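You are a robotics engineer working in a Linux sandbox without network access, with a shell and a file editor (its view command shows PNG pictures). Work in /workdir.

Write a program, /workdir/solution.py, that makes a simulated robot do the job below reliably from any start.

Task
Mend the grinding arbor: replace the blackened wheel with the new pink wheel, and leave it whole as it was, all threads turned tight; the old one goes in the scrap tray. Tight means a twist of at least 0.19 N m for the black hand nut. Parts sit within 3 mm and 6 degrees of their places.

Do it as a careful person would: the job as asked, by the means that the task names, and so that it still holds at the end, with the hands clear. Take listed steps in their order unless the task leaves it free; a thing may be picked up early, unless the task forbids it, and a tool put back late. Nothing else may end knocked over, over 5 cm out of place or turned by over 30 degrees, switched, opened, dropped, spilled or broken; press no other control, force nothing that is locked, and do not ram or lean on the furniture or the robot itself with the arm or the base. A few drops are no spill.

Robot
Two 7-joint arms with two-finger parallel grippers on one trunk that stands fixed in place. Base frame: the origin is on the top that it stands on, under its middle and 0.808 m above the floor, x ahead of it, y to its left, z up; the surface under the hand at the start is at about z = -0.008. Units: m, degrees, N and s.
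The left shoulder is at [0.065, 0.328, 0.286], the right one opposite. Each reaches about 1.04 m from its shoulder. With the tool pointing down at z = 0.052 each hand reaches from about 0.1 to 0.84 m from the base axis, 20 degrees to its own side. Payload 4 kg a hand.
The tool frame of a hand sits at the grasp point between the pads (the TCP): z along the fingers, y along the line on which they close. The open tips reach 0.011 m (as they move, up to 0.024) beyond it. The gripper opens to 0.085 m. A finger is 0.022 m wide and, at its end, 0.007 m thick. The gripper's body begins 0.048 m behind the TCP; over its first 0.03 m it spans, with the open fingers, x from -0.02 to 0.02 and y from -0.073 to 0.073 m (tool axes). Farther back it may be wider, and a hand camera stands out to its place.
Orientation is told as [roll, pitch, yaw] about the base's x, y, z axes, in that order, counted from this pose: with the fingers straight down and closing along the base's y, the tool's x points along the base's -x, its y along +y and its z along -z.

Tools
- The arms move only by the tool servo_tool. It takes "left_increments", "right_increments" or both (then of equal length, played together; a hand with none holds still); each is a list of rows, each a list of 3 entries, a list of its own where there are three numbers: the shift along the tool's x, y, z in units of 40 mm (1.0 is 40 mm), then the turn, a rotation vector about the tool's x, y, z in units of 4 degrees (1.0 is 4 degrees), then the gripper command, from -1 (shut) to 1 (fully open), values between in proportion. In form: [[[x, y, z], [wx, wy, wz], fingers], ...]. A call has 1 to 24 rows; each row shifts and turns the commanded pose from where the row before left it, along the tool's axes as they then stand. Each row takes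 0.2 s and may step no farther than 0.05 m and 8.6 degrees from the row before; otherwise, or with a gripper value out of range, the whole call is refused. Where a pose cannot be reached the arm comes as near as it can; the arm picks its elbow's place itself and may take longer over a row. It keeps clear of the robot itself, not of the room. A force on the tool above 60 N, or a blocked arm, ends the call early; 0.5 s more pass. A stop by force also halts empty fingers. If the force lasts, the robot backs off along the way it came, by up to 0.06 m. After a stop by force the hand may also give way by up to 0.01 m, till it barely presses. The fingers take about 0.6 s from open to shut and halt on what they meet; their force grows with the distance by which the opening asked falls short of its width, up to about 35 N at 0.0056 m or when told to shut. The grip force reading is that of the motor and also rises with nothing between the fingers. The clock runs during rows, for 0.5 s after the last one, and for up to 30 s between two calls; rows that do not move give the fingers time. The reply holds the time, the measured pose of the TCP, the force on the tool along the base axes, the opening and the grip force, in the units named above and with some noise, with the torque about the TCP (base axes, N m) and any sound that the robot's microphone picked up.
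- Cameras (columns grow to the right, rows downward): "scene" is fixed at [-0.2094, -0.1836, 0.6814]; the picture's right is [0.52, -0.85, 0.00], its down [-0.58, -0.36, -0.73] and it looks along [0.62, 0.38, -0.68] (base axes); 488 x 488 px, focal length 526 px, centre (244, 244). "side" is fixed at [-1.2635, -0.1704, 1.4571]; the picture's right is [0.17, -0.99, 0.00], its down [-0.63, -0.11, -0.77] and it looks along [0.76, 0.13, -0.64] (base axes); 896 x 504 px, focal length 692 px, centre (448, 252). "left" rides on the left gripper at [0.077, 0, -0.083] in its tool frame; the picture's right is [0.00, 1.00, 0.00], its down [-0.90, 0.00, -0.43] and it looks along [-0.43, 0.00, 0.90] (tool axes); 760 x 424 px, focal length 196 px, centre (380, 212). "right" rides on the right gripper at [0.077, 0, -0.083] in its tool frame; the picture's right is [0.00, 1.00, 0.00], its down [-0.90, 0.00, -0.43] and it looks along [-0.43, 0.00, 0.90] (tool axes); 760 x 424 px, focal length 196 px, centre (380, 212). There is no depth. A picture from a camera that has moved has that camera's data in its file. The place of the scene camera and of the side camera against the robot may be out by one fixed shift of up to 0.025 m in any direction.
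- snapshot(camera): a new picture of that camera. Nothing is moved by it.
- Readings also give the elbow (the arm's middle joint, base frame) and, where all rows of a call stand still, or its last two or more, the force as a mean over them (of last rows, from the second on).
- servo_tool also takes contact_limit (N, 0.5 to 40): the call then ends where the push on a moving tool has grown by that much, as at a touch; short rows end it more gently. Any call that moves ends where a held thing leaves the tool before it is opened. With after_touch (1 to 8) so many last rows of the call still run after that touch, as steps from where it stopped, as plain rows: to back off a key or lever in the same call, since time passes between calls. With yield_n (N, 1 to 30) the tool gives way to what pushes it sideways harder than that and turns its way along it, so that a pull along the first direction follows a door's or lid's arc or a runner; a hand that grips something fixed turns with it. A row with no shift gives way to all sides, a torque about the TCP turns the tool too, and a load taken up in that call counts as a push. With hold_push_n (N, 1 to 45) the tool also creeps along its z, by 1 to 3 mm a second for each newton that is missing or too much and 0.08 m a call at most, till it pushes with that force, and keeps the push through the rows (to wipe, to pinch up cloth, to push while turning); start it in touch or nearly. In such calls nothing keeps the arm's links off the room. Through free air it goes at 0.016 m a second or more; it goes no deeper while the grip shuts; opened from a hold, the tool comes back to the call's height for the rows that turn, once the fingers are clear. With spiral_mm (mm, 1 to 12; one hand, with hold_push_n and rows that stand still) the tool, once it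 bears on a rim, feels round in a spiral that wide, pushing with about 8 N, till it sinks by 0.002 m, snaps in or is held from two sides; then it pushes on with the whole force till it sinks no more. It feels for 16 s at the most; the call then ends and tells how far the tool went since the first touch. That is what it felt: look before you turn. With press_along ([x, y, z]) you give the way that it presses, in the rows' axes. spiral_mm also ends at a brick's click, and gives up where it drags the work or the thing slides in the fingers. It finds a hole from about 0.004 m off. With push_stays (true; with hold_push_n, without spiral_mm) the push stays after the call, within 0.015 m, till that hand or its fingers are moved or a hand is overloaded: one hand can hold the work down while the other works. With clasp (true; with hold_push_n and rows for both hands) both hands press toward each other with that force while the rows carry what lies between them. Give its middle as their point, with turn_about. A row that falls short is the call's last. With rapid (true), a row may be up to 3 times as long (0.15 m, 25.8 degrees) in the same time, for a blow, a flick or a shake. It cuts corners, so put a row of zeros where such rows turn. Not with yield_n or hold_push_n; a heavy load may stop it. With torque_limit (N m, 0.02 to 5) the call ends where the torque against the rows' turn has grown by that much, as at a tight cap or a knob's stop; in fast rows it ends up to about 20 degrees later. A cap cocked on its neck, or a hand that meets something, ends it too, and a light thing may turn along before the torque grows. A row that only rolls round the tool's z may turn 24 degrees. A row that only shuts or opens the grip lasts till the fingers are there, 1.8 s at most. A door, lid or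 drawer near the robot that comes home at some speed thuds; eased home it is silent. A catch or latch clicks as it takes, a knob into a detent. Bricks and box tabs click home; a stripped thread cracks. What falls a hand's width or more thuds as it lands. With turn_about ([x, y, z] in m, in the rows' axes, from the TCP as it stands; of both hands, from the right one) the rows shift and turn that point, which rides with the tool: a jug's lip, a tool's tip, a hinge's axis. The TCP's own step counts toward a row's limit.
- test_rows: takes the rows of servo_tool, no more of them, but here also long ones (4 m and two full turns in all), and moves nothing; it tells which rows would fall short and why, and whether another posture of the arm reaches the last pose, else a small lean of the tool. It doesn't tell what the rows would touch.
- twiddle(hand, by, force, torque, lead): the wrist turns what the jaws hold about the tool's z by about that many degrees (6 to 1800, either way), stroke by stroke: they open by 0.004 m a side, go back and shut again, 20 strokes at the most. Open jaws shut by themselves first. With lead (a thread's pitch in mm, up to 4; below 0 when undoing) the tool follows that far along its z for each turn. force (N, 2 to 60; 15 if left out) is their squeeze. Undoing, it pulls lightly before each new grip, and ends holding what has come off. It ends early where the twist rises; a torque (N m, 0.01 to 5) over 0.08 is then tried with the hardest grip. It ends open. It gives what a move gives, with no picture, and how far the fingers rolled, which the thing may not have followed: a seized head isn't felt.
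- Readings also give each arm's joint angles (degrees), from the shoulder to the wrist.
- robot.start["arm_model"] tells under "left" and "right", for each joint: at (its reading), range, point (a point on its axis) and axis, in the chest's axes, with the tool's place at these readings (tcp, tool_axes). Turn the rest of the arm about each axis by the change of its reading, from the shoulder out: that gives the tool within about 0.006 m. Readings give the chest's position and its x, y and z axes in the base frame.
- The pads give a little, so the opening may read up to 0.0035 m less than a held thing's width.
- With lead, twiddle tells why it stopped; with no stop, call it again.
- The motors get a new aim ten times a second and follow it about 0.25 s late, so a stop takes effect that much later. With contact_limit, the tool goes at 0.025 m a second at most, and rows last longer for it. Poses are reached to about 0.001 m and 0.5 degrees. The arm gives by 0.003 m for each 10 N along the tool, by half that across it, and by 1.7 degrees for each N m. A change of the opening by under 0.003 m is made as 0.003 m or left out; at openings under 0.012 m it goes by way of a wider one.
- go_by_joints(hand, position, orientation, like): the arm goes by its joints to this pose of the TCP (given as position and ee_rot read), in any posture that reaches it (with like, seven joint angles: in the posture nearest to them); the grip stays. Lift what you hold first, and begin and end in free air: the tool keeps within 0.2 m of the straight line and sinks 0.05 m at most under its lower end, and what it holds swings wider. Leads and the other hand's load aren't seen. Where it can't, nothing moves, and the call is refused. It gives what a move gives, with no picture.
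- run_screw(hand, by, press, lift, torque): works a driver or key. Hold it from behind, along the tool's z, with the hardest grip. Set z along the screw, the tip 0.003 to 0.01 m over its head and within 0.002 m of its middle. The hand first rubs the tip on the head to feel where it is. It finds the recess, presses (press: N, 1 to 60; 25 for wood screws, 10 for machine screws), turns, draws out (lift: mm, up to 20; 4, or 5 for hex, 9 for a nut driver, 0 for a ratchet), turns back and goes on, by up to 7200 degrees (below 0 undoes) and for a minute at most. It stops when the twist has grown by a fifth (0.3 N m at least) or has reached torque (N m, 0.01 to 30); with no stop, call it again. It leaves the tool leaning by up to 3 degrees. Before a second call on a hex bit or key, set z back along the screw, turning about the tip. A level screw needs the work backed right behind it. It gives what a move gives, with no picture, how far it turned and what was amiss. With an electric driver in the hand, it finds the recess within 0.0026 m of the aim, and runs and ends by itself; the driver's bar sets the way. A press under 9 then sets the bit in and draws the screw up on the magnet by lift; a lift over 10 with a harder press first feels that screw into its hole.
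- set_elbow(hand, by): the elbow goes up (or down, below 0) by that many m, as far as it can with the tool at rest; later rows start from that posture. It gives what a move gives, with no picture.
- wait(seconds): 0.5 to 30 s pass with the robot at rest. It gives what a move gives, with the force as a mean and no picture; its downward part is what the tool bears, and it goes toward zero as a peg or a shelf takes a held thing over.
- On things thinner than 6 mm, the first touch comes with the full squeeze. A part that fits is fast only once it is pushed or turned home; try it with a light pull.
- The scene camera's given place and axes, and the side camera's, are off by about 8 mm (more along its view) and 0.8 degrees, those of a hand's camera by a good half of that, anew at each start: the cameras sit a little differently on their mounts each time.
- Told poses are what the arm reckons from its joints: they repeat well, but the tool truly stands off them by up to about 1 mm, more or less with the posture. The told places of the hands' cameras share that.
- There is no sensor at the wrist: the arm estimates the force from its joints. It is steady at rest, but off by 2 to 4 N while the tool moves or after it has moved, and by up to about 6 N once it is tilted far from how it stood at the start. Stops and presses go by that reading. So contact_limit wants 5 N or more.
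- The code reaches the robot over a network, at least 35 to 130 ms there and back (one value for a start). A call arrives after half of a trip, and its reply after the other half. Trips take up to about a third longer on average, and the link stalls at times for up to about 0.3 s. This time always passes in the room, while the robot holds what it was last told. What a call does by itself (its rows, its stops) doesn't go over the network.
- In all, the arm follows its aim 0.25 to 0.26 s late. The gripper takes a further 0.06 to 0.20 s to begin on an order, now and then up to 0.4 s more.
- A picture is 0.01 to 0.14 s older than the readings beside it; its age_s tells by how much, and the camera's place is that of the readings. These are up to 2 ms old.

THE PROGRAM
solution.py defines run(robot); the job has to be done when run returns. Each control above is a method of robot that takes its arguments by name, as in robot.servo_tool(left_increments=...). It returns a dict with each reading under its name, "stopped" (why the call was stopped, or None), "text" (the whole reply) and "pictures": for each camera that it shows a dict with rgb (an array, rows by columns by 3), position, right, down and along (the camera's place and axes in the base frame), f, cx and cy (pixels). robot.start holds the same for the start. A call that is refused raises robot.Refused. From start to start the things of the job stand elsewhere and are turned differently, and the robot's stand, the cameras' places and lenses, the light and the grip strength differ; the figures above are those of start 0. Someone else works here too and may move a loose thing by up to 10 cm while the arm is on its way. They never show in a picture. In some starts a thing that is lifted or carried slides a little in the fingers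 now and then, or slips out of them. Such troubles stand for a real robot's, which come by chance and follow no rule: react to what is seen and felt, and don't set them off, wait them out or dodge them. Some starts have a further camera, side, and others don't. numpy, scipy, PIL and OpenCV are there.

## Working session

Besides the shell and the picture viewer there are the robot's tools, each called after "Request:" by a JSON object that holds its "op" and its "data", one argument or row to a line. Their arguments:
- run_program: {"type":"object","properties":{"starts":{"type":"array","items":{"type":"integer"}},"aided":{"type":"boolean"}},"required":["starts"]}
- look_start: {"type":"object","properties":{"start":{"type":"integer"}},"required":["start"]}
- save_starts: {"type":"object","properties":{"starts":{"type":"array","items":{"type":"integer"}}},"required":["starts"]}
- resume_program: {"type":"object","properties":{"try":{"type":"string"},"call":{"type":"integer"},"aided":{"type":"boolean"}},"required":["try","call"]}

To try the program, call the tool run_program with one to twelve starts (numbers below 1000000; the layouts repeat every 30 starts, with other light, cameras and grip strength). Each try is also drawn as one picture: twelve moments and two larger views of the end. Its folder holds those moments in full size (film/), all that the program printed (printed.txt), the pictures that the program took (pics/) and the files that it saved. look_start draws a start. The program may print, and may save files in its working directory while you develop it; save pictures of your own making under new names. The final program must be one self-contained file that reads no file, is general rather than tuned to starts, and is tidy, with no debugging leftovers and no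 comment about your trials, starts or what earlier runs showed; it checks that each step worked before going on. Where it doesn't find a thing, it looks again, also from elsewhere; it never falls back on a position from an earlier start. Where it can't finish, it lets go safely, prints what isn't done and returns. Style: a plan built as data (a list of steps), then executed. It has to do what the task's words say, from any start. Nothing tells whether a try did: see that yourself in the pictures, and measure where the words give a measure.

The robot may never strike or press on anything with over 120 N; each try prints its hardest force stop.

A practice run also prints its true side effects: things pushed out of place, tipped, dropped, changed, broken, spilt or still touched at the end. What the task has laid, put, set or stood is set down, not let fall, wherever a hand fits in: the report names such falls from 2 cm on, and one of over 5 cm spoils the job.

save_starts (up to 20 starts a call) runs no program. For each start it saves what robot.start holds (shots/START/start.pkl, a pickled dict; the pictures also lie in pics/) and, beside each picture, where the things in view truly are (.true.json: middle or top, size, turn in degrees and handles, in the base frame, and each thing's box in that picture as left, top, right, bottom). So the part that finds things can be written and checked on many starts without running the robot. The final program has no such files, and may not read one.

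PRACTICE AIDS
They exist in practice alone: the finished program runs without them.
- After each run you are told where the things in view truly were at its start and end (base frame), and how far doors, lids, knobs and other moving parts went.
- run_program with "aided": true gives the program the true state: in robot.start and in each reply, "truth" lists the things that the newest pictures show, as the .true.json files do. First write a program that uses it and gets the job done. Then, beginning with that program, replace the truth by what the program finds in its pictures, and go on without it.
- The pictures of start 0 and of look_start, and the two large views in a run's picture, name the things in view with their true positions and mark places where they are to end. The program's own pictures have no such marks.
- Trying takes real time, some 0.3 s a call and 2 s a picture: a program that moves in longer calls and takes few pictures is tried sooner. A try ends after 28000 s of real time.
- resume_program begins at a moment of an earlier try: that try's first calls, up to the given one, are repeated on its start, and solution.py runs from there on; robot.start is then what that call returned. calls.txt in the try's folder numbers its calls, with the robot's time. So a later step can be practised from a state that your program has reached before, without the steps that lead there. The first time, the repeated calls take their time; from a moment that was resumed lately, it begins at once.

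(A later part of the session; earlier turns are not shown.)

```bash
cd /workdir && cat src/20_fit.py src/30_arm.py
```

```text
# ---------------------------------------------------------------------------
# Measuring rings: fit their outlines to the edges in the pictures
# ---------------------------------------------------------------------------

def outline(view, rings):
    """Visible points on the rings' edges, and the way outward at each in the picture."""
    points, normals = [], []
    for number, (part, centre, axis) in enumerate(rings):
        across = unit(np.cross(axis, view.axes[:, 1]))
        turn = np.linspace(0, 2 * np.pi, 64, endpoint=False)[:, None]
        out = across * np.cos(turn) + np.cross(axis, across) * np.sin(turn)
        face = axis * part.height / 2 * np.sign((view.eye - centre) @ axis)
        near = out @ (view.eye - centre) > part.radius
        edges = [centre + out * part.radius + np.where(near[:, None], -face, face)]
        if part.label is not None:
            edges.append(centre + face + out * LABEL_RADIUS)
        elif part is FLANGE and len(rings) == 1:
            edges.append(centre + face + out * part.bore)
        for edge in edges:
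            along = unit(view.project(edge + 1e-4 * np.cross(axis, out)) - view.project(edge))
            visible = view.shows(edge, 5)
            for upper in rings[number + 1:]:
                wider = upper._replace(part=upper.part._replace(radius=upper.part.radius + 0.0015))
                visible &= cast(wider, view.eye, edge - view.eye) == MISS
            points.append(edge[visible])
            normals.append(np.column_stack([along[:, 1], -along[:, 0]])[visible])
    return np.concatenate(points), np.concatenate(normals)


def find_edges(view, points, normals, search):
    """The strongest edge within search pixels of each point: its pixel and a weight."""
    steps = np.arange(-search - 0.5, search + 0.51, 0.25)
    start = view.project(points)
    line = start[:, None] + steps[None, :, None] * normals[:, None]
    half = 0.75 * normals[:, None]
    slope = np.linalg.norm(read_pixels(view.shades, line + half)
                           - read_pixels(view.shades, line - half), axis=-1)
    slope = ndimage.gaussian_filter1d(slope, 1.0, axis=1, mode="nearest")
    before, here, after = slope[:, :-2], slope[:, 1:-1], slope[:, 2:]
    merit = here * (here >= before) * (here > after) * np.exp(-0.5 * (steps[1:-1] / search) ** 2)
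    best = (np.arange(len(points)), merit.argmax(axis=1))
    bend = np.minimum(before[best] - 2 * here[best] + after[best], -1e-9)
    offset = steps[1:-1][best[1]] + np.clip(0.125 * (before[best] - after[best]) / bend, -0.25, 0.25)
    weight = np.clip((here[best] - 0.03) / 0.09, 0, 1) * (merit[best] > 0)
    return start + offset[:, None] * normals, weight


def fit_outline(views, rings, moved, spread, search=3.0):
    """Fit unknowns that move the rings, or the cameras, to the edges in the views.

    moved(unknowns) returns the rotation and the shift to apply to the rings;
    spread is how large each unknown is expected to be.  Returns the unknowns and
    the share of the outline that then lies on an edge.
    """
    unknowns = np.zeros(len(spread))
    for reach in (search, search, 2.0, 1.5):
        turn, shift = moved(unknowns)
        placed = [Ring(r.part, turn @ r.centre + shift, turn @ r.axis) for r in rings]
        edges = []
        for view in views:
            points, normals = outline(view, placed)
            edges.append((view, (points - shift) @ turn, normals,
                          *find_edges(view, points, normals, reach)))
        weights = np.concatenate([entry[4] for entry in edges])

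        def misses(values):
            turn, shift = moved(values)
            return np.concatenate([
                np.sum((view.project(points @ turn.T + shift) - pixels) * normals, axis=1)
                for view, points, normals, pixels, _ in edges])

        def cost(values):
            miss = misses(values)
            eased = np.sign(miss) * np.sqrt(np.log1p((miss / 0.6) ** 2))
            return np.concatenate([eased * weights, values / spread])

        unknowns = least_squares(cost, unknowns, x_scale=spread, max_nfev=12).x
    on_edge = (np.abs(misses(unknowns)) < 0.7) & (weights > 0.1)
    return unknowns, on_edge.sum() / max(len(on_edge), 1)


def measure(views, rings, spread=(0.005, 0.005, 0.001), search=3.0):
    """By how much the rings stand off their supposed place, and the fit's quality."""
    return fit_outline(views, rings, lambda shift: (np.eye(3), shift), np.array(spread), search)


def support(view, rings):
    """The share of the rings' outline that lies on edges of the picture."""
    points, normals = outline(view, rings)
    pixels, weights = find_edges(view, points, normals, 2.0)
    return np.sum(weights * np.exp(-np.sum((pixels - view.project(points)) ** 2, axis=1))) / max(len(points), 1)


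def fit_tilt(view, flat):
    """The ring near flat that leans on something or stands on edge, and the fit's quality."""
    part, table, guesses = flat.part, flat.centre[2] - flat.part.height / 2, []
    for tilt, side in product((22, 45, 68, 90), range(0, 360, 20)):
        ring = flat._replace(axis=toward(tilt)[:2] @ [UP, toward(side)])
        ring = ring._replace(centre=view.ground(view.project(flat.centre), table + half_height(ring)))
        likeness, shift = match(view, [ring], 0.015)
        guesses.append((likeness, ring._replace(centre=ring.centre + shift)))
    fits = []
    for _, ring in sorted(guesses, key=lambda guess: -guess[0])[:6]:
        def moved(values, centre=ring.centre):
            turn = Rotation.from_rotvec(values[3:]).as_matrix()
            return turn, centre + values[:3] - turn @ centre

        values, quality = fit_outline([view], [ring], moved, np.array([0.002, 0.002, 0.001, 0.1, 0.1, 0.1]))
        fits.append((Ring(part, ring.centre + values[:3], moved(values)[0] @ ring.axis), quality))
    return max(fits, key=lambda fit: fit[1] + 2 * match(view, [fit[0]], 0.001)[0])


def nut_rise(view, foot):
    """How far the nut stands over its seat, by its far rim; None if that is not seen."""
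    rises = np.arange(-0.004, THREAD_LENGTH + 0.008, 0.00025)
    out = np.array([toward(bearing(foot - view.eye) + angle) for angle in range(-50, 51, 5)])
    top = foot + UP * (NUT.seat + NUT.height + rises[:, None, None])
    inside, outside = (view.sample(view.rgb.max(axis=-1), top + out * (NUT.radius + off))
                       for off in (-0.0012, 0.0008))
    step = np.median(outside - inside, axis=1)
    return rises[step.argmax()] if step.max() > 0.15 else None


def calibrate(views, rings):
    """Find a hand camera's true mount from views of the same rings from all round.

    The rings' height must be right.  Returns the mount, the rings' level shift
    and the fit's quality.
    """
    spread = np.array([0.004] * 3 + [0.008] * 3 + [0.02] * 2)
    top = rings[-1].centre
    pixels = [view.project(top + match(view, rings, 0.015)[1]) for view in views]

    def moved(values):
        for view in views:
            view.remount(values[:6])
        return np.eye(3), np.append(values[6:], 0.0)

    def rough_cost(values):
        place = top + moved(values)[1]
        return np.concatenate([view.project(place) - seen for view, seen in zip(views, pixels)]
                              + [values / spread])

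    rough = least_squares(rough_cost, np.zeros(8), x_scale=spread, loss="soft_l1").x
    fine, quality = fit_outline(views, rings, lambda values: moved(rough + values), spread, 2.5)
    return (rough + fine)[:6], moved(rough + fine)[1], quality


# ---------------------------------------------------------------------------
# Finding the tray, the leaflet and bare table
# ---------------------------------------------------------------------------

# The leaflet leans back from its foot line.  Its dark figures, by which it is
# recognised, are given as (across, up, width, height, darkness).
LEAFLET_WIDTH, LEAFLET_LENGTH, LEAFLET_DEPTH, LEAFLET_SLOPE = 0.42, 0.305, 0.193, 60.0
LEAFLET_FIGURES = [
    (-0.079, 0.291, 0.237, 0.022, 0.4), (-0.152, 0.181, 0.080, 0.030, 0.7),
    (-0.050, 0.220, 0.038, 0.026, 0.35), (-0.049, 0.168, 0.080, 0.030, 0.25),
    (0.050, 0.210, 0.038, 0.028, 0.6), (0.050, 0.158, 0.060, 0.030, 0.2),
    (0.152, 0.228, 0.032, 0.020, 0.5), (0.152, 0.166, 0.075, 0.030, 0.25),
    (-0.153, 0.076, 0.046, 0.027, 0.3), (-0.050, 0.078, 0.034, 0.024, 0.8),
    (0.050, 0.089, 0.034, 0.060, 0.55), (0.051, 0.045, 0.080, 0.030, 0.7),
    (0.152, 0.067, 0.062, 0.060, 0.7), (-0.015, 0.127, 0.020, 0.014, 0.8)]

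# A thing on the table: a point at table level and the direction of its length.
Placement = namedtuple("Placement", "place yaw")


def in_frame(placement, points):
    """Points as (along, across, up) of a placed thing."""
    axes = np.column_stack([toward(placement.yaw), toward(placement.yaw + 90), UP])
    return (points - placement.place) @ axes


def past_gripper(pixels):
    """Which pixels of a hand camera cannot show its own gripper."""
    below = pixels[..., 1] - 222
    return (below < 0) | (np.abs(pixels[..., 0] - 380) > 85 + 1.6 * below)


def is_hand_view(view):
    return view.focal < 300


def find_leaflet(views, near, table):
    """The middle of the leaflet's foot line, or None; it faces the place near."""
    step = 0.01
    across, up = np.arange(-0.7, 0.701, step), np.arange(0.01, 0.301, step)
    u, v = np.meshgrid(np.arange(-0.2, 0.201, step), up)
    pattern = sum(dark * np.clip((wide / 2 - abs(u - x)) / step + 0.5, 0, 1)
                  * np.clip((high / 2 - abs(v - y)) / step + 0.5, 0, 1)
                  for x, y, wide, high, dark in LEAFLET_FIGURES)
    pattern = ndimage.gaussian_filter(pattern, 0.7).astype(np.float32)
    inks = []
    for view in views:
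        light = view.shades[..., 0]
        paper = cv2.morphologyEx(light, cv2.MORPH_CLOSE, np.ones((55, 55), np.uint8))
        ink = 1 - light / np.maximum(paper, 0.2)
        if is_hand_view(view):
            ink[~past_gripper(np.moveaxis(np.indices(ink.shape)[::-1], 0, -1))] = 0.15
        inks.append(cv2.GaussianBlur(ink, (0, 0), 3.0))
    gaps, slope = np.arange(0.04, 0.5, 0.0125), np.radians(LEAFLET_SLOPE)
    best, found = 0.3, None
    for yaw in range(0, 360, 5):
        side, back = toward(yaw), toward(yaw + 90)
        points = (at_height(near, table) + gaps[:, None, None, None] * back
                  + up[:, None, None] * (back * np.cos(slope) + UP * np.sin(slope))
                  + across[:, None] * side).reshape(-1, len(across), 3)
        merit = 0
        for view, ink in zip(views, inks):
            strips = cv2.remap(ink, view.project(points).astype(np.float32), None,
                               cv2.INTER_LINEAR, borderValue=0.15)
            likeness = cv2.matchTemplate(strips, pattern, cv2.TM_CCOEFF_NORMED)[::len(up)]
            merit = merit + np.clip(likeness, 0, 0.99) ** 3 * (likeness < 0.99)
        gap, column = np.unravel_index(np.argmax(merit), merit.shape)
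        if merit[gap, column] > best:
            best = merit[gap, column]
            offset = gaps[gap] * back + across[column + pattern.shape[1] // 2] * side
            found = Placement(at_height(near, table) + offset, yaw)
    return found


def tray_corners(tray):
    """Points that span the tray, with its corners cut."""
    length, width = toward(tray.yaw), toward(tray.yaw + 90)
    return np.array([tray.place + a * (TRAY_SIZE[0] / 2 - cut) * length
                     + b * (TRAY_SIZE[1] / 2 - 0.005 + cut) * width + z * UP
                     for a, b, cut, z in product((-1, 1), (-1, 1), (0, 0.005), (0, TRAY_SIZE[2]))])


def red_mask(view):
    red, green, blue = np.moveaxis(cv2.GaussianBlur(view.rgb, (0, 0), 0.7), -1, 0)
    return ((red > 1.75 * np.maximum(green, blue)) & (red > 0.25)).astype(np.uint8)


def find_tray(view, table):
    """The red tray in one view as (share of its outline that was seen, placement)."""
    best = (0.0, None)
    for contour in cv2.findContours(red_mask(view), cv2.RETR_EXTERNAL, cv2.CHAIN_APPROX_NONE)[0]:
        pixels = contour[::max(1, len(contour) // 70), 0].astype(float)
        flat = view.ground(pixels, table + TRAY_SIZE[2] / 2)[:, :2].astype(np.float32)
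        middle, sides, angle = cv2.minAreaRect(flat * 1000)
        if not (50 < min(sides) and 100 < max(sides) < 230):
            continue

        def shape(values):
            corners = view.project(tray_corners(Placement(at_height(values, table), values[2])))
            return corners[cv2.convexHull(corners.astype(np.float32), returnPoints=False)[:, 0]]

        def misses(values):
            corners = shape(values)
            along = unit(np.roll(corners, -1, axis=0) - corners)
            outward = np.column_stack([along[:, 1], -along[:, 0]])
            beyond = np.sum((pixels[:, None] - corners) * outward, axis=-1).max(axis=1)
            return beyond / view.scale(at_height(values, table))

        for yaw in (angle, angle + 90):
            fit = least_squares(misses, [middle[0] / 1000, middle[1] / 1000, yaw],
                                x_scale=[0.01, 0.01, 10], loss="cauchy", f_scale=0.004)
            seen = cv2.arcLength(pixels.astype(np.float32), True) * np.mean(np.exp(-(fit.fun / 0.005) ** 2))
            share = seen / max(cv2.arcLength(shape(fit.x).astype(np.float32), True),
                               cv2.arcLength(pixels.astype(np.float32), True))
            if share > best[0]:
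                best = (share, Placement(at_height(fit.x, table), fit.x[2]))
    return best


def tray_cover(view, tray):
    """How much of the tray's red inside is hidden, as a share of a wheel's face."""
    step = 0.003
    grid = level_grid(tray.place, 0.09, step, tray.place[2] + TRAY_FLOOR + WORN.height)
    inside = np.all(np.abs(in_frame(tray, grid)[..., :2]) < TRAY_SIZE[:2] / 2 - 0.008, axis=-1)
    hidden = inside & (view.sample(red_mask(view).astype(np.float32), grid) < 0.5)
    return hidden.sum() * step ** 2 / (np.pi * WORN.radius ** 2)


def bare_table(view, grid):
    """Which points of a level grid a hand camera shows as plain table."""
    smooth = cv2.GaussianBlur(view.shades, (0, 0), 1.2)
    light = np.maximum(smooth[..., 0], 0.05)
    steep = np.linalg.norm(np.gradient(np.log(light)), axis=0)
    plain = (np.linalg.norm(smooth[..., 1:], axis=-1) < 0.14 * light) & (light > 0.5) & (steep < 0.045)
    pixels = view.project(grid)
    return (read_pixels(plain.astype(np.float32), pixels) > 0.9) & view.shows(grid, 3) & past_gripper(pixels)



# ---------------------------------------------------------------------------
# The arms
# ---------------------------------------------------------------------------

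UPPER_ARM, FOREARM, HAND_LENGTH, LINK_RADIUS = 0.4208, 0.3143, 0.31, 0.055
FULL_OPENING = 0.085
CAMERA_OFFSET = 0.077
SHIFT_UNIT, TURN_UNIT, MAX_ROWS = 0.04, 4.0, 24

# A pose of the tool: heading is the side on which its camera stands, and the
# fingers point down, leaning toward that side by lean.
Pose = namedtuple("Pose", "place heading lean")


def tool_axes(heading, lean):
    ahead, cos, sin = toward(heading), np.cos(np.radians(lean)), np.sin(np.radians(lean))
    return np.column_stack([ahead * cos + UP * sin, toward(heading - 90), ahead * sin - UP * cos])


def posed(target, anchor, heading, lean):
    """The pose that brings anchor, a point in the tool's frame, to target."""
    return Pose(target - tool_axes(heading, lean) @ anchor, heading, lean)


def raised(pose, by):
    return pose._replace(place=pose.place + by * UP)


def fingertip(opening):
    """How far the fingertips reach beyond the TCP."""
    return np.sqrt(0.05715 ** 2 - (opening / 2 - 0.0049) ** 2) - 0.0325


def grasp_pose(ring, heading, lean):
    """The pose that takes a ring across its middle, as low down as the fingertips may go."""
    sin, cos = abs(np.sin(np.radians(lean))), np.cos(np.radians(lean))
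    above = max(0.002 + 0.008 * cos + 0.011 * sin - half_height(ring), 0.0)
    anchor = UP * (fingertip(2 * ring.part.radius) - 0.008)
    return posed(ring.centre + above * UP, anchor, heading, lean)


def level_lean(load):
    """The lean at which a held ring lies level, or as nearly so as the hand may lean."""
    return float(np.clip(-np.degrees(np.arctan(load.axis[0] / load.axis[2])), -20, 65))


class Hand:
    """One arm with its gripper and its camera."""

    def __init__(self, robot, side):
        self.robot, self.side = robot, side
        self.sign = 1 if side == "right" else -1
        self.shoulder = np.array([0.06, -0.33 * self.sign, 0.286])
        self.reply = robot.start
        self.opening = FULL_OPENING     # as last asked
        self.aim = None                 # the pose last asked, unless the arm was stopped since
        self.mount = np.zeros(6)        # the correction of the camera's place
        self.doubt = 0.01               # how far off a place measured by that camera may be
        self.load = None                # the held Ring, in the tool's frame
        self.load_mark = 0.0            # where that showed in the picture when it was grasped
        self.parked = False

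    # -- readings

    def reading(self, name):
        return np.asarray(self.reply[f"{self.side}_{name}"], float)

    @property
    def axes(self):
        turn = Rotation.from_euler("xyz", self.reading("ee_rot"), degrees=True)
        return turn.as_matrix() @ np.diag([-1.0, 1.0, -1.0])

    @property
    def pose(self):
        """The present pose, with its heading wound as far as the wrist is."""
        axes = self.axes
        lean = np.degrees(np.arctan2(axes[2, 0], -axes[2, 2]))
        pose = Pose(self.reading("position"), bearing(axes[:, 1]) + 90, lean)
        return self.wound(pose, self.sign * self.reading("joint angles")[6])

    @property
    def carried(self):
        """The held ring in the base frame."""
        part, centre, axis = self.load
        return Ring(part, self.reading("position") + self.axes @ centre, self.axes @ axis)

    @property
    def contorted(self):
        """Whether the wrist has flipped over, which leaves it too little room to turn."""
        joints = self.reading("joint angles")
        return abs(self.pose.lean) < 5 and (joints[5] < -5 or abs(joints[4]) > 105)

    # -- what the arm can do

    def wrist(self, pose):
        return pose.place - HAND_LENGTH * tool_axes(pose.heading, pose.lean)[:, 2]

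    def outward(self, pose):
        """The heading at which the wrist's last joint is in the middle of its range."""
        return bearing(self.wrist(pose) - self.shoulder)

    def wound(self, pose, twist=0.0):
        """The same pose, its heading within half a turn of this twist of the wrist."""
        middle = self.outward(pose) + twist
        return pose._replace(heading=middle + wrap(pose.heading - middle))

    def elbow(self, wrist, swing=0):
        """The elbow's place when it has swung aside from the top by this angle."""
        span = np.linalg.norm(wrist - self.shoulder)
        out = (wrist - self.shoulder) / span
        top = unit(UP - out[2] * out)
        aside = toward(swing)[:2] @ [top, toward(bearing(out) + 90)]
        along = min((span ** 2 + UPPER_ARM ** 2 - FOREARM ** 2) / (2 * span), UPPER_ARM)
        return self.shoulder + along * out + np.sqrt(UPPER_ARM ** 2 - along ** 2) * aside

    def lifted(self, pose, z):
        """A pose brought up to this height, and drawn in as far as the arm's length requires."""
        high = raised(pose, max(z - pose.place[2], 0.0))
        span = max(np.linalg.norm(self.wrist(pose) - self.shoulder), 0.7)
        out = self.wrist(high) - self.shoulder
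        excess = max(apart(out, (0, 0)) - np.sqrt(span ** 2 - out[2] ** 2), 0.0)
        return high._replace(place=high.place - excess * toward(bearing(out)))

    def strain(self, pose):
        """How near the arm comes to its limits: 0 is at ease, over 1 is out of reach."""
        wrist = self.wrist(pose)
        span = np.linalg.norm(wrist - self.shoulder)
        straight = unit(wrist - self.elbow(wrist)) @ unit(pose.place - wrist)
        return max(abs(span - 0.495) / 0.228, 0.2 / apart(wrist, self.shoulder),
                   np.degrees(np.arccos(np.clip(straight, -1, 1))) / 112,
                   abs(pose.heading - self.outward(pose)) / 168)

    def body(self, pose, opening, load):
        """Spheres (x, y, z, radius) that cover the hand and its load."""
        half, tip = opening / 2, fingertip(opening)
        pad = [(x, half + 0.004, tip - up, 0.008) for x in (-0.005, 0.005) for up in (0.007, 0.019, 0.031)]
        paired = np.array(pad + [(0, half + 0.018, tip - 0.05, 0.018), (0, 0.045, -0.075, 0.03),
                                 (0.055, 0.025, -0.155, 0.028)])
        spheres = [paired, paired * [1, -1, 1, 1], [(0, 0, -z, 0.047) for z in (0.11, 0.16, 0.21, 0.26, 0.31)],
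                   [(0.083, 0, -0.097, 0.03), (-0.035, 0, -0.095, 0.03)]]
        if load is not None:
            thick = load.part.height / 2
            across = np.cross(load.axis, [0.0, 1.0, 0.0])
            for x, y, _ in map(toward, range(0, 360, 45)):
                rim = load.centre + (x * across + y * np.array([0, 1, 0])) * (load.part.radius - thick)
                spheres.append([(*rim, thick)])
        spheres = np.concatenate(spheres)
        spheres[:, :3] = pose.place + spheres[:, :3] @ tool_axes(pose.heading, pose.lean).T
        return spheres

    def links(self, pose):
        """Points along the arm, wherever its elbow may swing."""
        wrist = self.wrist(pose)
        elbows = np.array([self.elbow(wrist, swing) for swing in (-60, 0, 60)])
        return np.concatenate([np.linspace(wrist, elbows, 4),
                               np.linspace(elbows, self.shoulder, 5)[1:3]]).reshape(-1, 3)

    def sweep(self, start, end, arc=0.0, step=0.035):
        """Poses from start to end, straight (arc 0) or round the shoulder (arc 1)."""
        radii = [apart(pose.place, self.shoulder) for pose in (start, end)]
        angles = [bearing(pose.place - self.shoulder) for pose in (start, end)]
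        length = max(np.linalg.norm(end.place - start.place), arc * np.linalg.norm(
            [radii[1] - radii[0], max(radii) * np.radians(angles[1] - angles[0]), end.place[2] - start.place[2]]))
        turn = np.hypot(end.heading - start.heading, end.lean - start.lean)
        count = max(1, int(np.ceil(max(length / step, turn / 7.8))))
        poses = []
        for share in np.arange(1, count + 1) / count:
            mix = np.array([1 - share, share])
            straight = mix @ [start.place, end.place]
            curved = at_height(self.shoulder + (mix @ radii) * toward(mix @ angles), straight[2])
            poses.append(Pose(straight + arc * (curved - straight),
                              mix @ [start.heading, end.heading], mix @ [start.lean, end.lean]))
        return poses

    def can_follow(self, poses):
        every = int(np.ceil(len(poses) / MAX_ROWS))
        rows = self.rows(poses[::-every][::-1])
        return not self.robot.test_rows(**{f"{self.side}_increments": rows}).get(
            f"{self.side} hand would fall short")

    # -- moving

    def row(self, shift=np.zeros(3), turn=np.zeros(3)):
        return [(shift / SHIFT_UNIT).tolist(), (turn / TURN_UNIT).tolist(),
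                float(2 * self.opening / FULL_OPENING - 1)]

    def rows(self, poses):
        """Rows through these poses.  They make up for only a part of the present
        error, since the joints stick a little and would else overshoot."""
        place, axes, rows = self.reading("position"), self.axes, []
        if self.aim is not None and np.linalg.norm(self.aim.place - place) < 0.003:
            lag = Rotation.from_matrix(tool_axes(self.aim.heading, self.aim.lean) @ axes.T).as_rotvec()
            place = place + 0.6 * (self.aim.place - place)
            axes = Rotation.from_rotvec(0.6 * lag).as_matrix() @ axes
        for pose in poses:
            after = tool_axes(pose.heading, pose.lean)
            turn = Rotation.from_matrix(axes.T @ after).as_rotvec(degrees=True)
            rows.append(self.row(axes.T @ (pose.place - place), turn))
            place, axes = pose.place, after
        return rows

    def play(self, rows, aim, **options):
        """Play rows that lead to aim; tells whether they ran to their end without a stop."""
        self.aim = None
        for first in range(0, len(rows), MAX_ROWS):
            self.reply = self.robot.servo_tool(
                **{f"{self.side}_increments": rows[first:first + MAX_ROWS]}, **options)
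            self.feel_load()
            if self.reply["stopped"]:
                return False
        if aim is not None and abs(wrap(aim.heading - self.pose.heading)) < 1 and "hold_push_n" not in options:
            self.aim = aim
        return True

    def feel_load(self):
        if self.load is None:
            return
        part = self.load.part
        if "left the tool" in str(self.reply["stopped"]) or self.reading("gripper_width") < 1.4 * part.radius:
            raise Slip(self.carried)

    def follow(self, poses):
        """Move through free air."""
        if not self.play(self.rows(poses), poses[-1]) or np.linalg.norm(self.pose.place - poses[-1].place) > 0.02:
            raise Setback(f"the {self.side} hand did not get where it was sent")

    def move(self, pose, step=0.035):
        self.follow(self.sweep(self.pose, self.wound(pose), step=step))

    def probe(self, pose, force, step=0.004):
        """Move gently toward a pose; tells whether something stopped the hand."""
        rows = self.rows(self.sweep(self.pose, self.wound(pose), step=step))
        return not self.play(rows, pose, contact_limit=force)

    def roll(self, heading, **options):
        """Turn an upright hand on the spot; tells whether it got there without a stop."""
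        turn = self.pose.heading - heading
        count = int(abs(turn) // 22) + 1
        aim = self.aim and self.aim._replace(heading=self.aim.heading - turn)
        return self.play([self.row(turn=UP * turn / count)] * count, aim, **options)

    def set_jaws(self, opening):
        self.opening = min(opening, FULL_OPENING)
        if opening > 0:
            self.load = None
        self.play([self.row()], self.aim)

    def shut_on(self, part):
        """Shut the fingers; tells whether they hold something as wide as this part."""
        self.set_jaws(0.0)
        return abs(self.reading("gripper_width") - 2 * part.radius) < 0.0035

    def take_up(self, ring, pose):
        """Note that the ring, which the fingers centre between them, was grasped at pose."""
        axes = tool_axes(pose.heading, pose.lean)
        centre, axis = axes.T @ (ring.centre - pose.place), axes.T @ ring.axis
        self.load = Ring(ring.part, centre * [1, 0, 1], unit(axis * [1, 0, 1]))
        self.load_mark = self.sight_load()

    def sight_load(self):
        """How far toward the fingertips the load seems to be from its place."""
        view, ring, along = self.look(), self.carried, self.axes[:, 2]
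        return max(np.arange(-0.005, 0.012, 0.00025),
                   key=lambda slide: support(view, [ring._replace(centre=ring.centre + slide * along)]))

    def load_has_slid(self):
        return abs(self.sight_load() - self.load_mark) > 0.0015

    def rest(self):
        self.reply = self.robot.wait(seconds=0.5)
        self.feel_load()

    def tidy_elbow(self):
        """Turning the wrist swings the elbow out; bring it back on top."""
        if self.reading("elbow")[2] < self.elbow(self.wrist(self.pose))[2] - 0.02:
            self.reply = self.robot.set_elbow(hand=self.side, by=0.3)
            self.feel_load()

    def rise(self, z):
        self.play(self.rows(self.sweep(self.pose, self.lifted(self.pose, z))), None)

    def unfold(self, pose):
        """Go to an upright pose high over the bench, in the arm's plain posture."""
        self.aim, out = None, self.outward(pose)
        like = [self.sign * out, 5, 0, 90, 0, 85, self.sign * wrap(pose.heading - out)]
        self.reply = self.robot.go_by_joints(
            hand=self.side, position=pose.place.tolist(),
            orientation=[0.0, 0.0, float(wrap(pose.heading - 180))], like=[float(a) for a in like])

    def look(self):
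        self.rest()
        return View(self.robot.snapshot(camera=self.side)["pictures"][self.side], self.mount)
```

```bash
cd /workdir && cat src/40_bench.py && sed -n 1,330p src/50_job.py
```

```text
# ---------------------------------------------------------------------------
# What is where, and how to get round it
# ---------------------------------------------------------------------------

# The robot's own upright parts as (x, y, radius, top).
ROBOT_POSTS = [(0.0, 0.0, 0.06, 0.12), (-0.02, 0.0, 0.035, 1.0),
               (0.06, 0.33, 0.06, 0.34), (0.06, -0.33, 0.06, 0.34)]
HEADINGS = range(0, 360, 15)
BENCH_DEPTH = 0.40          # behind the leaflet's foot; farther back there may be a wall


def outside_posts(points, posts):
    """How far each point is beside and above each of some upright cylinders."""
    posts = np.array(posts)
    return np.stack([apart(points[:, None], posts) - posts[:, 2], points[:, 2:] - posts[:, 3]], axis=-1)


def nearest(outside):
    """The distance to the nearest of some solids, given how far outside of their faces it is."""
    return np.linalg.norm(np.maximum(outside, 0), axis=-1).min(axis=1)


class Bench:
    """What is known of the things on the bench."""

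    def __init__(self):
        self.table = 0.0
        self.foot = None                # of the spindle, at the table's level
        self.stack = [WORN, SPACER, GREEN, FLANGE, NUT]
        self.loose = {}                 # Part -> Ring
        self.tray = self.leaflet = None

    def drop(self, part, place):
        """Note that a part is to be looked for on the table round this place."""
        self.loose[part] = Ring(part, at_height(place, self.table + part.height / 2))

    def distance(self, points, ignore=None):
        """From each point to the nearest thing on the bench, leaving out the part ignore."""
        posts = [(*self.foot[:2], PLATE.radius, self.table + 0.016)]
        if ignore not in self.stack:
            posts.append((*self.foot[:2], 0.029, self.table + 0.12))
        posts += [(*ring.centre[:2], part.radius, ring.centre[2] + half_height(ring))
                  for part, ring in self.loose.items() if part is not ignore]
        outside = [outside_posts(points, posts)]

        local = np.abs(in_frame(self.tray, points))
        wall = np.abs(np.max(local[:, :2] - TRAY_SIZE[:2] / 2, axis=1) + 0.002) - 0.002
        outside.append(np.column_stack([wall, local[:, 2] - TRAY_SIZE[2]])[:, None])

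        if self.leaflet is not None:
            across, back, up = in_frame(self.leaflet, points).T
            slope = np.radians(LEAFLET_SLOPE)
            wedge = np.max([up * np.cos(slope) - back * np.sin(slope), back - LEAFLET_DEPTH,
                            up - LEAFLET_LENGTH * np.sin(slope)], axis=0)
            margin = 0.1 * np.minimum(up - 0.08, 0.12)
            outside.append(np.column_stack([abs(across) - LEAFLET_WIDTH / 2 - margin, wedge - margin])[:, None])
        return nearest(np.concatenate(outside, axis=1))

    def in_sight(self, eye, place, part):
        """Whether no other part lies at a place, and nothing known would hide it from eye."""
        line = np.linspace(place + 0.012 * UP, eye, 40)
        return (all(apart(place, ring.centre) > other.radius + 0.005
                    for other, ring in self.loose.items() if other is not part)
                and min(self.distance(line, part).min(), nearest(outside_posts(line, ROBOT_POSTS)).min()) > 0)

    def clearance(self, hand, pose, opening=None, ignore=None):
        """The room round the hand and its arm: as it is now, or empty with the given opening."""
        spheres = (hand.body(pose, hand.reading("gripper_width"), hand.load) if opening is None
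                   else hand.body(pose, opening, None))
        centres, radii = spheres[:, :3], spheres[:, 3]
        other_arm = (hand.shoulder[0], -hand.shoulder[1], LINK_RADIUS, 1.0)
        rooms = [self.distance(centres, ignore) - radii,
                 self.distance(hand.links(pose), ignore) - LINK_RADIUS,
                 nearest(outside_posts(centres, ROBOT_POSTS + [other_arm])) - radii]
        if self.leaflet is not None:
            rooms.append(BENCH_DEPTH - in_frame(self.leaflet, centres)[:, 1] - radii)
        # The fingers may come right down to the table, so it counts only once it is touched.
        over_table = centres[:, 2] - radii - self.table + 0.003
        return np.concatenate(rooms + [over_table[over_table < 0]]).min()

    def effort(self, hand, pose, lift=0.0, opening=None, ignore=None):
        """How awkward it is to come down to a pose from lift above; infinite where it cannot be done."""
        pose = hand.wound(pose)
        strain = max(hand.strain(pose), hand.strain(raised(pose, lift)))
        room = self.clearance(hand, pose, opening, ignore) if strain < 1 else 0.0
        return strain ** 6 + 0.01 / room if room > 0.001 else np.inf

    def routes(self, hand, goal):
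        """Clear ways to a pose, the lowest first."""
        start, goal = hand.pose, hand.wound(goal)
        ends = [(pose.place, self.clearance(hand, pose)) for pose in (start, goal)]
        limit = max(1.0, hand.strain(start))

        def passable(pose):
            needed = min(room - 0.003 + 0.12 * apart(pose.place, place) for place, room in ends)
            return hand.strain(pose) <= limit and self.clearance(hand, pose) > min(needed, 0.02)

        heights = np.arange(min(start.place[2], goal.place[2]), 0.46, 0.025)
        for z, arc, turn in product(heights, (0.0, 1.0), ("on the way", "first", "last")):
            over_start, over_goal = hand.lifted(start, z), hand.lifted(goal, z)
            turning = {"on the way": [], "first": [over_start._replace(heading=goal.heading)],
                       "last": [over_goal._replace(heading=start.heading)]}[turn]
            corners = [start, over_start, *turning, over_goal, goal]
            path = [pose for a, b in zip(corners, corners[1:])
                    for pose in hand.sweep(a, b, arc, 0.018 if b is goal else 0.035) + [b]]
            if all(map(passable, path)):
                yield path


# ---------------------------------------------------------------------------
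# The job
# ---------------------------------------------------------------------------

TIGHT = 0.25                # N m, with a margin over the twist that is asked for
STROKE = 240                # of the wrist on the nut
ATTEMPTS = 6                # for each step
LOOKOUT_HEIGHT = 0.42
# Where the left hand looks over the bench from, as (x, y, heading); the right one mirrors it.
LOOKOUTS = [(0.36, 0.20, -90), (0.38, 0.33, 90), (0.52, 0.18, 0), (0.30, 0.18, -150)]

# A way to hold things: with which hand, leaning by how much.
Stance = namedtuple("Stance", "hand lean")


def lookout(hand, number):
    x, y, heading = LOOKOUTS[number]
    return Pose(np.array([x, -hand.sign * y, LOOKOUT_HEIGHT]), -hand.sign * heading, 0)


class Job:
    def __init__(self, robot):
        self.robot = robot
        self.bench = Bench()
        self.hands = [Hand(robot, "right"), Hand(robot, "left")]
        self.hand = None            # the one that works on the arbor
        self.overviews = []         # hand pictures that show where the table is bare
        self.dead_ends = []         # (stance, place) to which no way was found

    @property
    def upright(self):
        return Stance(self.hand, 0)

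    # -- getting about

    def stances(self):
        """All ways to hold things, with how much of a detour each is."""
        return {Stance(hand, lean): abs(lean) / 40 + (lean < 0) / 4 + (hand is not self.hand)
                for hand in self.hands for lean in (0, 15, -15, 30, 45, 55, 65)}

    def effort(self, stance, ring):
        """How awkward it is to take or leave a ring at its place."""
        failures = sum(failed == stance and apart(place, ring.centre) < 0.05 for failed, place in self.dead_ends)
        return 2 * failures + min(self.bench.effort(stance.hand, grasp_pose(ring, heading, stance.lean), 0.06,
                                                    2 * ring.part.radius + 0.012, ring.part) for heading in HEADINGS)

    def stance_for(self, wanted, *rings):
        """A stance for the first of these rings that is within reach: the wanted one, if it will do."""
        for ring in rings:
            if self.effort(wanted, ring) < 2:
                return wanted
            efforts = {stance: self.effort(stance, ring) + detour for stance, detour in self.stances().items()}
            if np.isfinite(min(efforts.values())):
                return min(efforts, key=efforts.get)
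        raise NoWay(f"no hand reaches the place of the {rings[0].part.name}")

    def go(self, hand, poses, lift=0.0, opening=None, ignore=None):
        """Bring the hand to lift above the easiest of these poses, and return that pose."""
        for other in self.hands:
            if other is not hand and not other.parked:
                self.park(other)
        hand.parked = False
        pose = self.travel(hand, poses, lift, opening, ignore)
        if pose is None or hand.contorted:
            hand.rise(LOOKOUT_HEIGHT)
            hand.unfold(lookout(hand, 0))
            pose = self.travel(hand, poses, lift, opening, ignore)
        if pose is None:
            self.dead_ends.append((Stance(hand, round(poses[0].lean)), np.mean([p.place for p in poses], axis=0)))
            raise NoWay(f"the {hand.side} hand finds no way to its place")
        return pose

    def travel(self, hand, poses, lift=0.0, opening=None, ignore=None):
        """Like go, but only in the arm's present posture; returns None where no way is clear."""
        poses, heading = [hand.wound(pose) for pose in poses], hand.pose.heading
        efforts = [self.bench.effort(hand, pose, lift, opening, ignore) + abs(pose.heading - heading) / 600
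                   for pose in poses]
        for pose in [poses[k] for k in np.argsort(efforts)[:8] if np.isfinite(efforts[k])]:
            for path in islice(self.bench.routes(hand, raised(pose, lift)), 0, 8, 3):
                if hand.can_follow(path + [pose]):
                    hand.follow(path)
                    hand.tidy_elbow()
                    return pose
        return None

    def park(self, hand):
        """Swing an idle hand out to its side, though not toward the wall behind the leaflet."""
        for swing in (70, 35, 0):
            heading = -hand.sign * swing
            place = at_height(hand.shoulder + 0.33 * toward(heading), LOOKOUT_HEIGHT)
            if self.bench.leaflet is not None and in_frame(self.bench.leaflet, place)[1] < LEAFLET_DEPTH:
                break
        if self.travel(hand, [Pose(place, heading + turn, 0) for turn in (0, 45, -45)]) is None:
            hand.rise(LOOKOUT_HEIGHT)
            hand.unfold(Pose(place, heading, 0))
        hand.parked = True

    def look_down(self, stance, place, height):
        """A picture of a place from above, with the TCP about height over it.

        A leaning hand looks between its fingers, unless it holds something there.
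        """
        hand, lean = stance.hand, np.radians(stance.lean)
        offset = max(CAMERA_OFFSET - 0.135 * np.tan(lean), 0.0) if hand.load is None else CAMERA_OFFSET
        depth = (height + offset * np.sin(lean)) / np.cos(lean)
        self.go(hand, [posed(place, [offset, 0, depth + more], heading, stance.lean)
                       for more in (0, 0.04, 0.1) for heading in HEADINGS])
        return hand.look()

    # -- finding things

    def overview(self, number):
        """Pictures of the whole bench, with the hands at one of their lookouts."""
        for hand in self.hands:
            hand.rise(LOOKOUT_HEIGHT)
        for hand in sorted(self.hands, key=lambda hand: -hand.sign * hand.pose.place[1]):
            hand.unfold(lookout(hand, number))
            hand.parked = False
        views = [hand.look() for hand in self.hands]
        for camera in sorted(set(self.robot.start["pictures"]) - {"left", "right"}):
            views.append(View(self.robot.snapshot(camera=camera)["pictures"][camera]))
        return views

    def chart(self, views):
        """Note where these pictures show the things; returns the names of those not seen."""
        bench, missing = self.bench, []

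        def best(part, build, z):
            found = sightings(views, part, build, bench.table + z, (0.52, 0.05), 0.6)
            return found[0][1] if found and max(found[0][0]) > 0.62 else None

        if self.hand is None:
            place = best(GREEN, lambda p: stacked([PLATE] + bench.stack, at_height(p, bench.table)), 0.08)
            if place is None:
                return ["arbor"]
            bench.foot = at_height(place, bench.table)
        for part in (PINK, BLUE):
            place = best(part, lambda p, part=part: [Ring(part, p)], part.height / 2)
            if place is None:
                missing.append(part.name)
            else:
                bench.loose[part] = Ring(part, place)
        share, tray = max((find_tray(view, bench.table) for view in views), key=lambda found: found[0])
        if share > 0.3:
            bench.tray = tray
        bench.leaflet = find_leaflet(views[-8:], bench.foot, bench.table) or bench.leaflet
        return missing + [name for name in ("tray", "leaflet") if getattr(bench, name) is None]

    def look_all_round(self, place):
        """Pictures of a place from several sides and heights."""
        hand, views = self.hand, []
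        out = bearing(place - hand.shoulder)
        for twist, offset, depth in [(-120, 0, 0.13), (-120, 1, 0.05), (-60, 0, 0.05), (0, 1, 0.05),
                                     (60, 0, 0.05), (120, 1, 0.05), (120, 0, 0.13)]:
            poses = [posed(place, [offset * CAMERA_OFFSET, 0, depth], out + twist + more, 0) for more in (-10, 10)]
            if any(np.isfinite(self.bench.effort(hand, pose)) for pose in poses):
                with suppress(NoWay):
                    self.go(hand, poses)
                    views.append(hand.look())
        if len(views) < 3:
            raise Setback(f"the {hand.side} hand cannot look at the arbor from all round")
        return views

    def feel_height(self, place):
        """Touch a surface with the shut fingers, and return its height."""
        hand, tip = self.hand, fingertip(0.0)
        pose = self.go(hand, [posed(place + 0.025 * UP, UP * tip, heading, 0) for heading in HEADINGS])
        hand.set_jaws(0.0)
        hand.move(raised(pose, -0.005))
        touched = hand.probe(raised(pose, -0.05), 6, step=0.0019)
        hand.rest()
        height = hand.pose.place[2] - tip
        hand.move(pose)
        hand.set_jaws(FULL_OPENING)
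        if not touched:
            raise Setback("the fingers felt nothing where the nut should be")
        return height

    def candidates(self, views, part, near, reach):
        """Rings that might be this loose part, the likeliest first."""
        def possible(view, place):
            on_gripper = is_hand_view(view) and not past_gripper(view.project(place))
            return self.bench.in_sight(view.eye, place, part) and (not on_gripper or apart(place, near) < 0.05)

        z = self.bench.table + part.height / 2
        return [Ring(part, place)
                for _, place in sightings(views, part, lambda p: [Ring(part, p)], z, near, reach, possible)]

    def leads(self, part, wanted):
        """Places where a loose part may lie, found by looking ever more widely."""
        last = self.bench.loose[part]
        yield last
        for reach, angle in [(0.0, 0), (0.13, 0), (0.13, 120), (0.13, 240)]:
            with suppress(NoWay):
                view = self.look_at(last._replace(centre=last.centre + reach * toward(angle)), wanted, 0.22)
                yield from self.candidates([view], part, last.centre, 0.35)[:2]
        for number in range(len(LOOKOUTS)):
            yield from self.candidates(self.overview(number), part, (0.6, 0.0), 0.55)[:3]

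    def look_at(self, ring, wanted, height):
        """A picture from over a ring."""
        stance = self.stance_for(wanted, ring, ring._replace(centre=ring.centre + 0.16 * UP))
        return self.look_down(stance, ring.centre, height)

    def examine(self, guess, wanted):
        """Measure a part from close by; returns its ring, or None if it isn't about there."""
        for _ in range(3):
            view = self.look_at(guess, wanted, 0.05)
            for ring in self.candidates([view], guess.part, guess.centre, 0.15):
                if measure([view], [ring], (0.005, 0.005, 0.005))[1] > 0.4:
                    break
            else:
                return None
            if apart(ring.centre, guess.centre) < 0.02:
                return ring._replace(centre=ring.centre + measure([view], [ring])[0] * [1, 1, 0])
            guess = ring
        return None

    def locate(self, part, wanted):
        """Find a loose part, wherever it has got to."""
        tried = []
        for guess in self.leads(part, wanted):
            if sum(apart(guess.centre, place) < 0.02 for place in tried) < 2:
                tried.append(guess.centre)
                with suppress(NoWay):
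                    ring = self.examine(guess, wanted)
                    if ring is not None:
                        self.bench.loose[part] = ring
                        return ring
        raise Setback(f"the {part.name} is nowhere to be seen")

    def inspect_tray(self, stance):
        """Look from above where the tray now stands; tells whether a wheel lies in it."""
        bench, depth = self.bench, 0.19
        for _ in range(5):
            view = self.look_down(stance, bench.tray.place, depth)
            share, tray = find_tray(view, bench.table)
            if share < 0.25:
                depth = 0.3
                continue
            moved, bench.tray = apart(tray.place, bench.tray.place), tray
            if moved < 0.015:
                return tray_cover(view, tray) > 0.35
        raise Setback("the scrap tray is not to be seen")

    def rise_on_spindle(self, part):
        """Look how far over its seat the topmost part on the spindle stands."""
        foot = self.bench.foot
        self.go(self.hand, [self.spindle_pose(NUT, 0.045, twist) for twist in (0, -60, 60)])
        view = self.hand.look()
        if part is NUT:
            return nut_rise(view, foot) or 0.0
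        return max(np.arange(0, SPINDLE_TOP - part.seat + 0.002, 0.001),
                   key=lambda rise: support(view, [top_face(*stacked([part], foot + rise * UP))])
                   + 0.08 * (rise < 0.001))

    # -- taking and leaving

    def take(self, part, stance):
        """Get a part into the hand, level, wherever it is now."""
        for _ in range(5):
            holder = next((hand for hand in self.hands if hand.load is not None), None)
            if holder is None:
                holder = self.lift_off(part) if part in self.bench.stack else self.pick_up(part, stance)
            if holder is stance.hand and abs(level_lean(holder.load) - stance.lean) < 2:
                return
            self.lay_aside(holder, stance)
        raise Setback(f"the {part.name} cannot be taken the right way")

    def pick_up(self, part, wanted):
        """Take a loose part, in the wanted stance if it lies within reach of that."""
        for _ in range(3):
            ring = self.locate(part, wanted)
            hand, lean = self.stance_for(wanted, ring)
            opening = min(2 * (part.radius + hand.doubt) + 0.012, FULL_OPENING)
            lift = 2 * half_height(ring) + 0.012
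            hand.set_jaws(opening)
            poses = [grasp_pose(ring, heading, lean) for heading in HEADINGS]
            pose = self.go(hand, poses, lift, opening - 0.006, part)
            if match(hand.look(), [ring], hand.doubt)[0] > 0.3:
                break
        else:
            raise Setback(f"the {part.name} is not where it was seen")
        hand.move(raised(pose, lift - 0.008))
        hand.probe(pose, 8, step=0.003)
        hand.rest()
        grasp = hand.pose
        if grasp.place[2] > pose.place[2] + 0.003:
            raise Setback(f"the fingers met something beside the {part.name}")
        if not hand.shut_on(part):
            raise Setback(f"the fingers missed the {part.name}")
        hand.take_up(self.bench.loose.pop(part), grasp)
        hand.move(raised(pose, 0.03), step=0.01)
        return hand

    def spindle_pose(self, part, rise, twist):
        """The pose that grasps a part on the spindle."""
        ring, = stacked([part], self.bench.foot + rise * UP)
        return grasp_pose(ring, bearing(ring.centre - self.hand.shoulder) + twist, 0)

    def reach_round(self, part, rise, twist):
        """Bring the open fingers round a part on the spindle."""
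        hand, pose = self.hand, self.spindle_pose(part, rise, twist)
        lift = SPINDLE_TOP + 0.025 - part.seat - rise
        hand.set_jaws(2 * part.radius + 0.012)
        self.go(hand, [pose], lift, ignore=part)
        hand.move(raised(pose, lift - 0.01))
        if hand.probe(raised(pose, 0.004), 10):
            raise Setback(f"the fingers met something beside the {part.name}")
        hand.move(pose)

    def lift_off(self, part):
        """Take the topmost part from the spindle: from where it is seen, or else from its seat."""
        hand, bench, seen = self.hand, self.bench, self.rise_on_spindle(part)
        for rise in [seen, 0.0] if seen > 0.003 else [seen]:
            self.reach_round(part, rise, -STROKE / 2 if part is NUT else 0)
            grasp = hand.pose
            if hand.shut_on(part):
                break
            hand.set_jaws(2 * part.radius + 0.012)
        else:
            bench.stack.remove(part)
            bench.drop(part, bench.foot)
            raise Setback(f"the {part.name} is not on the spindle")
        if part is NUT:
            rise, grasp = self.unscrew(rise)
        bench.stack.remove(part)
        hand.take_up(*stacked([part], bench.foot + rise * UP), grasp)
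        self.draw_up()
```

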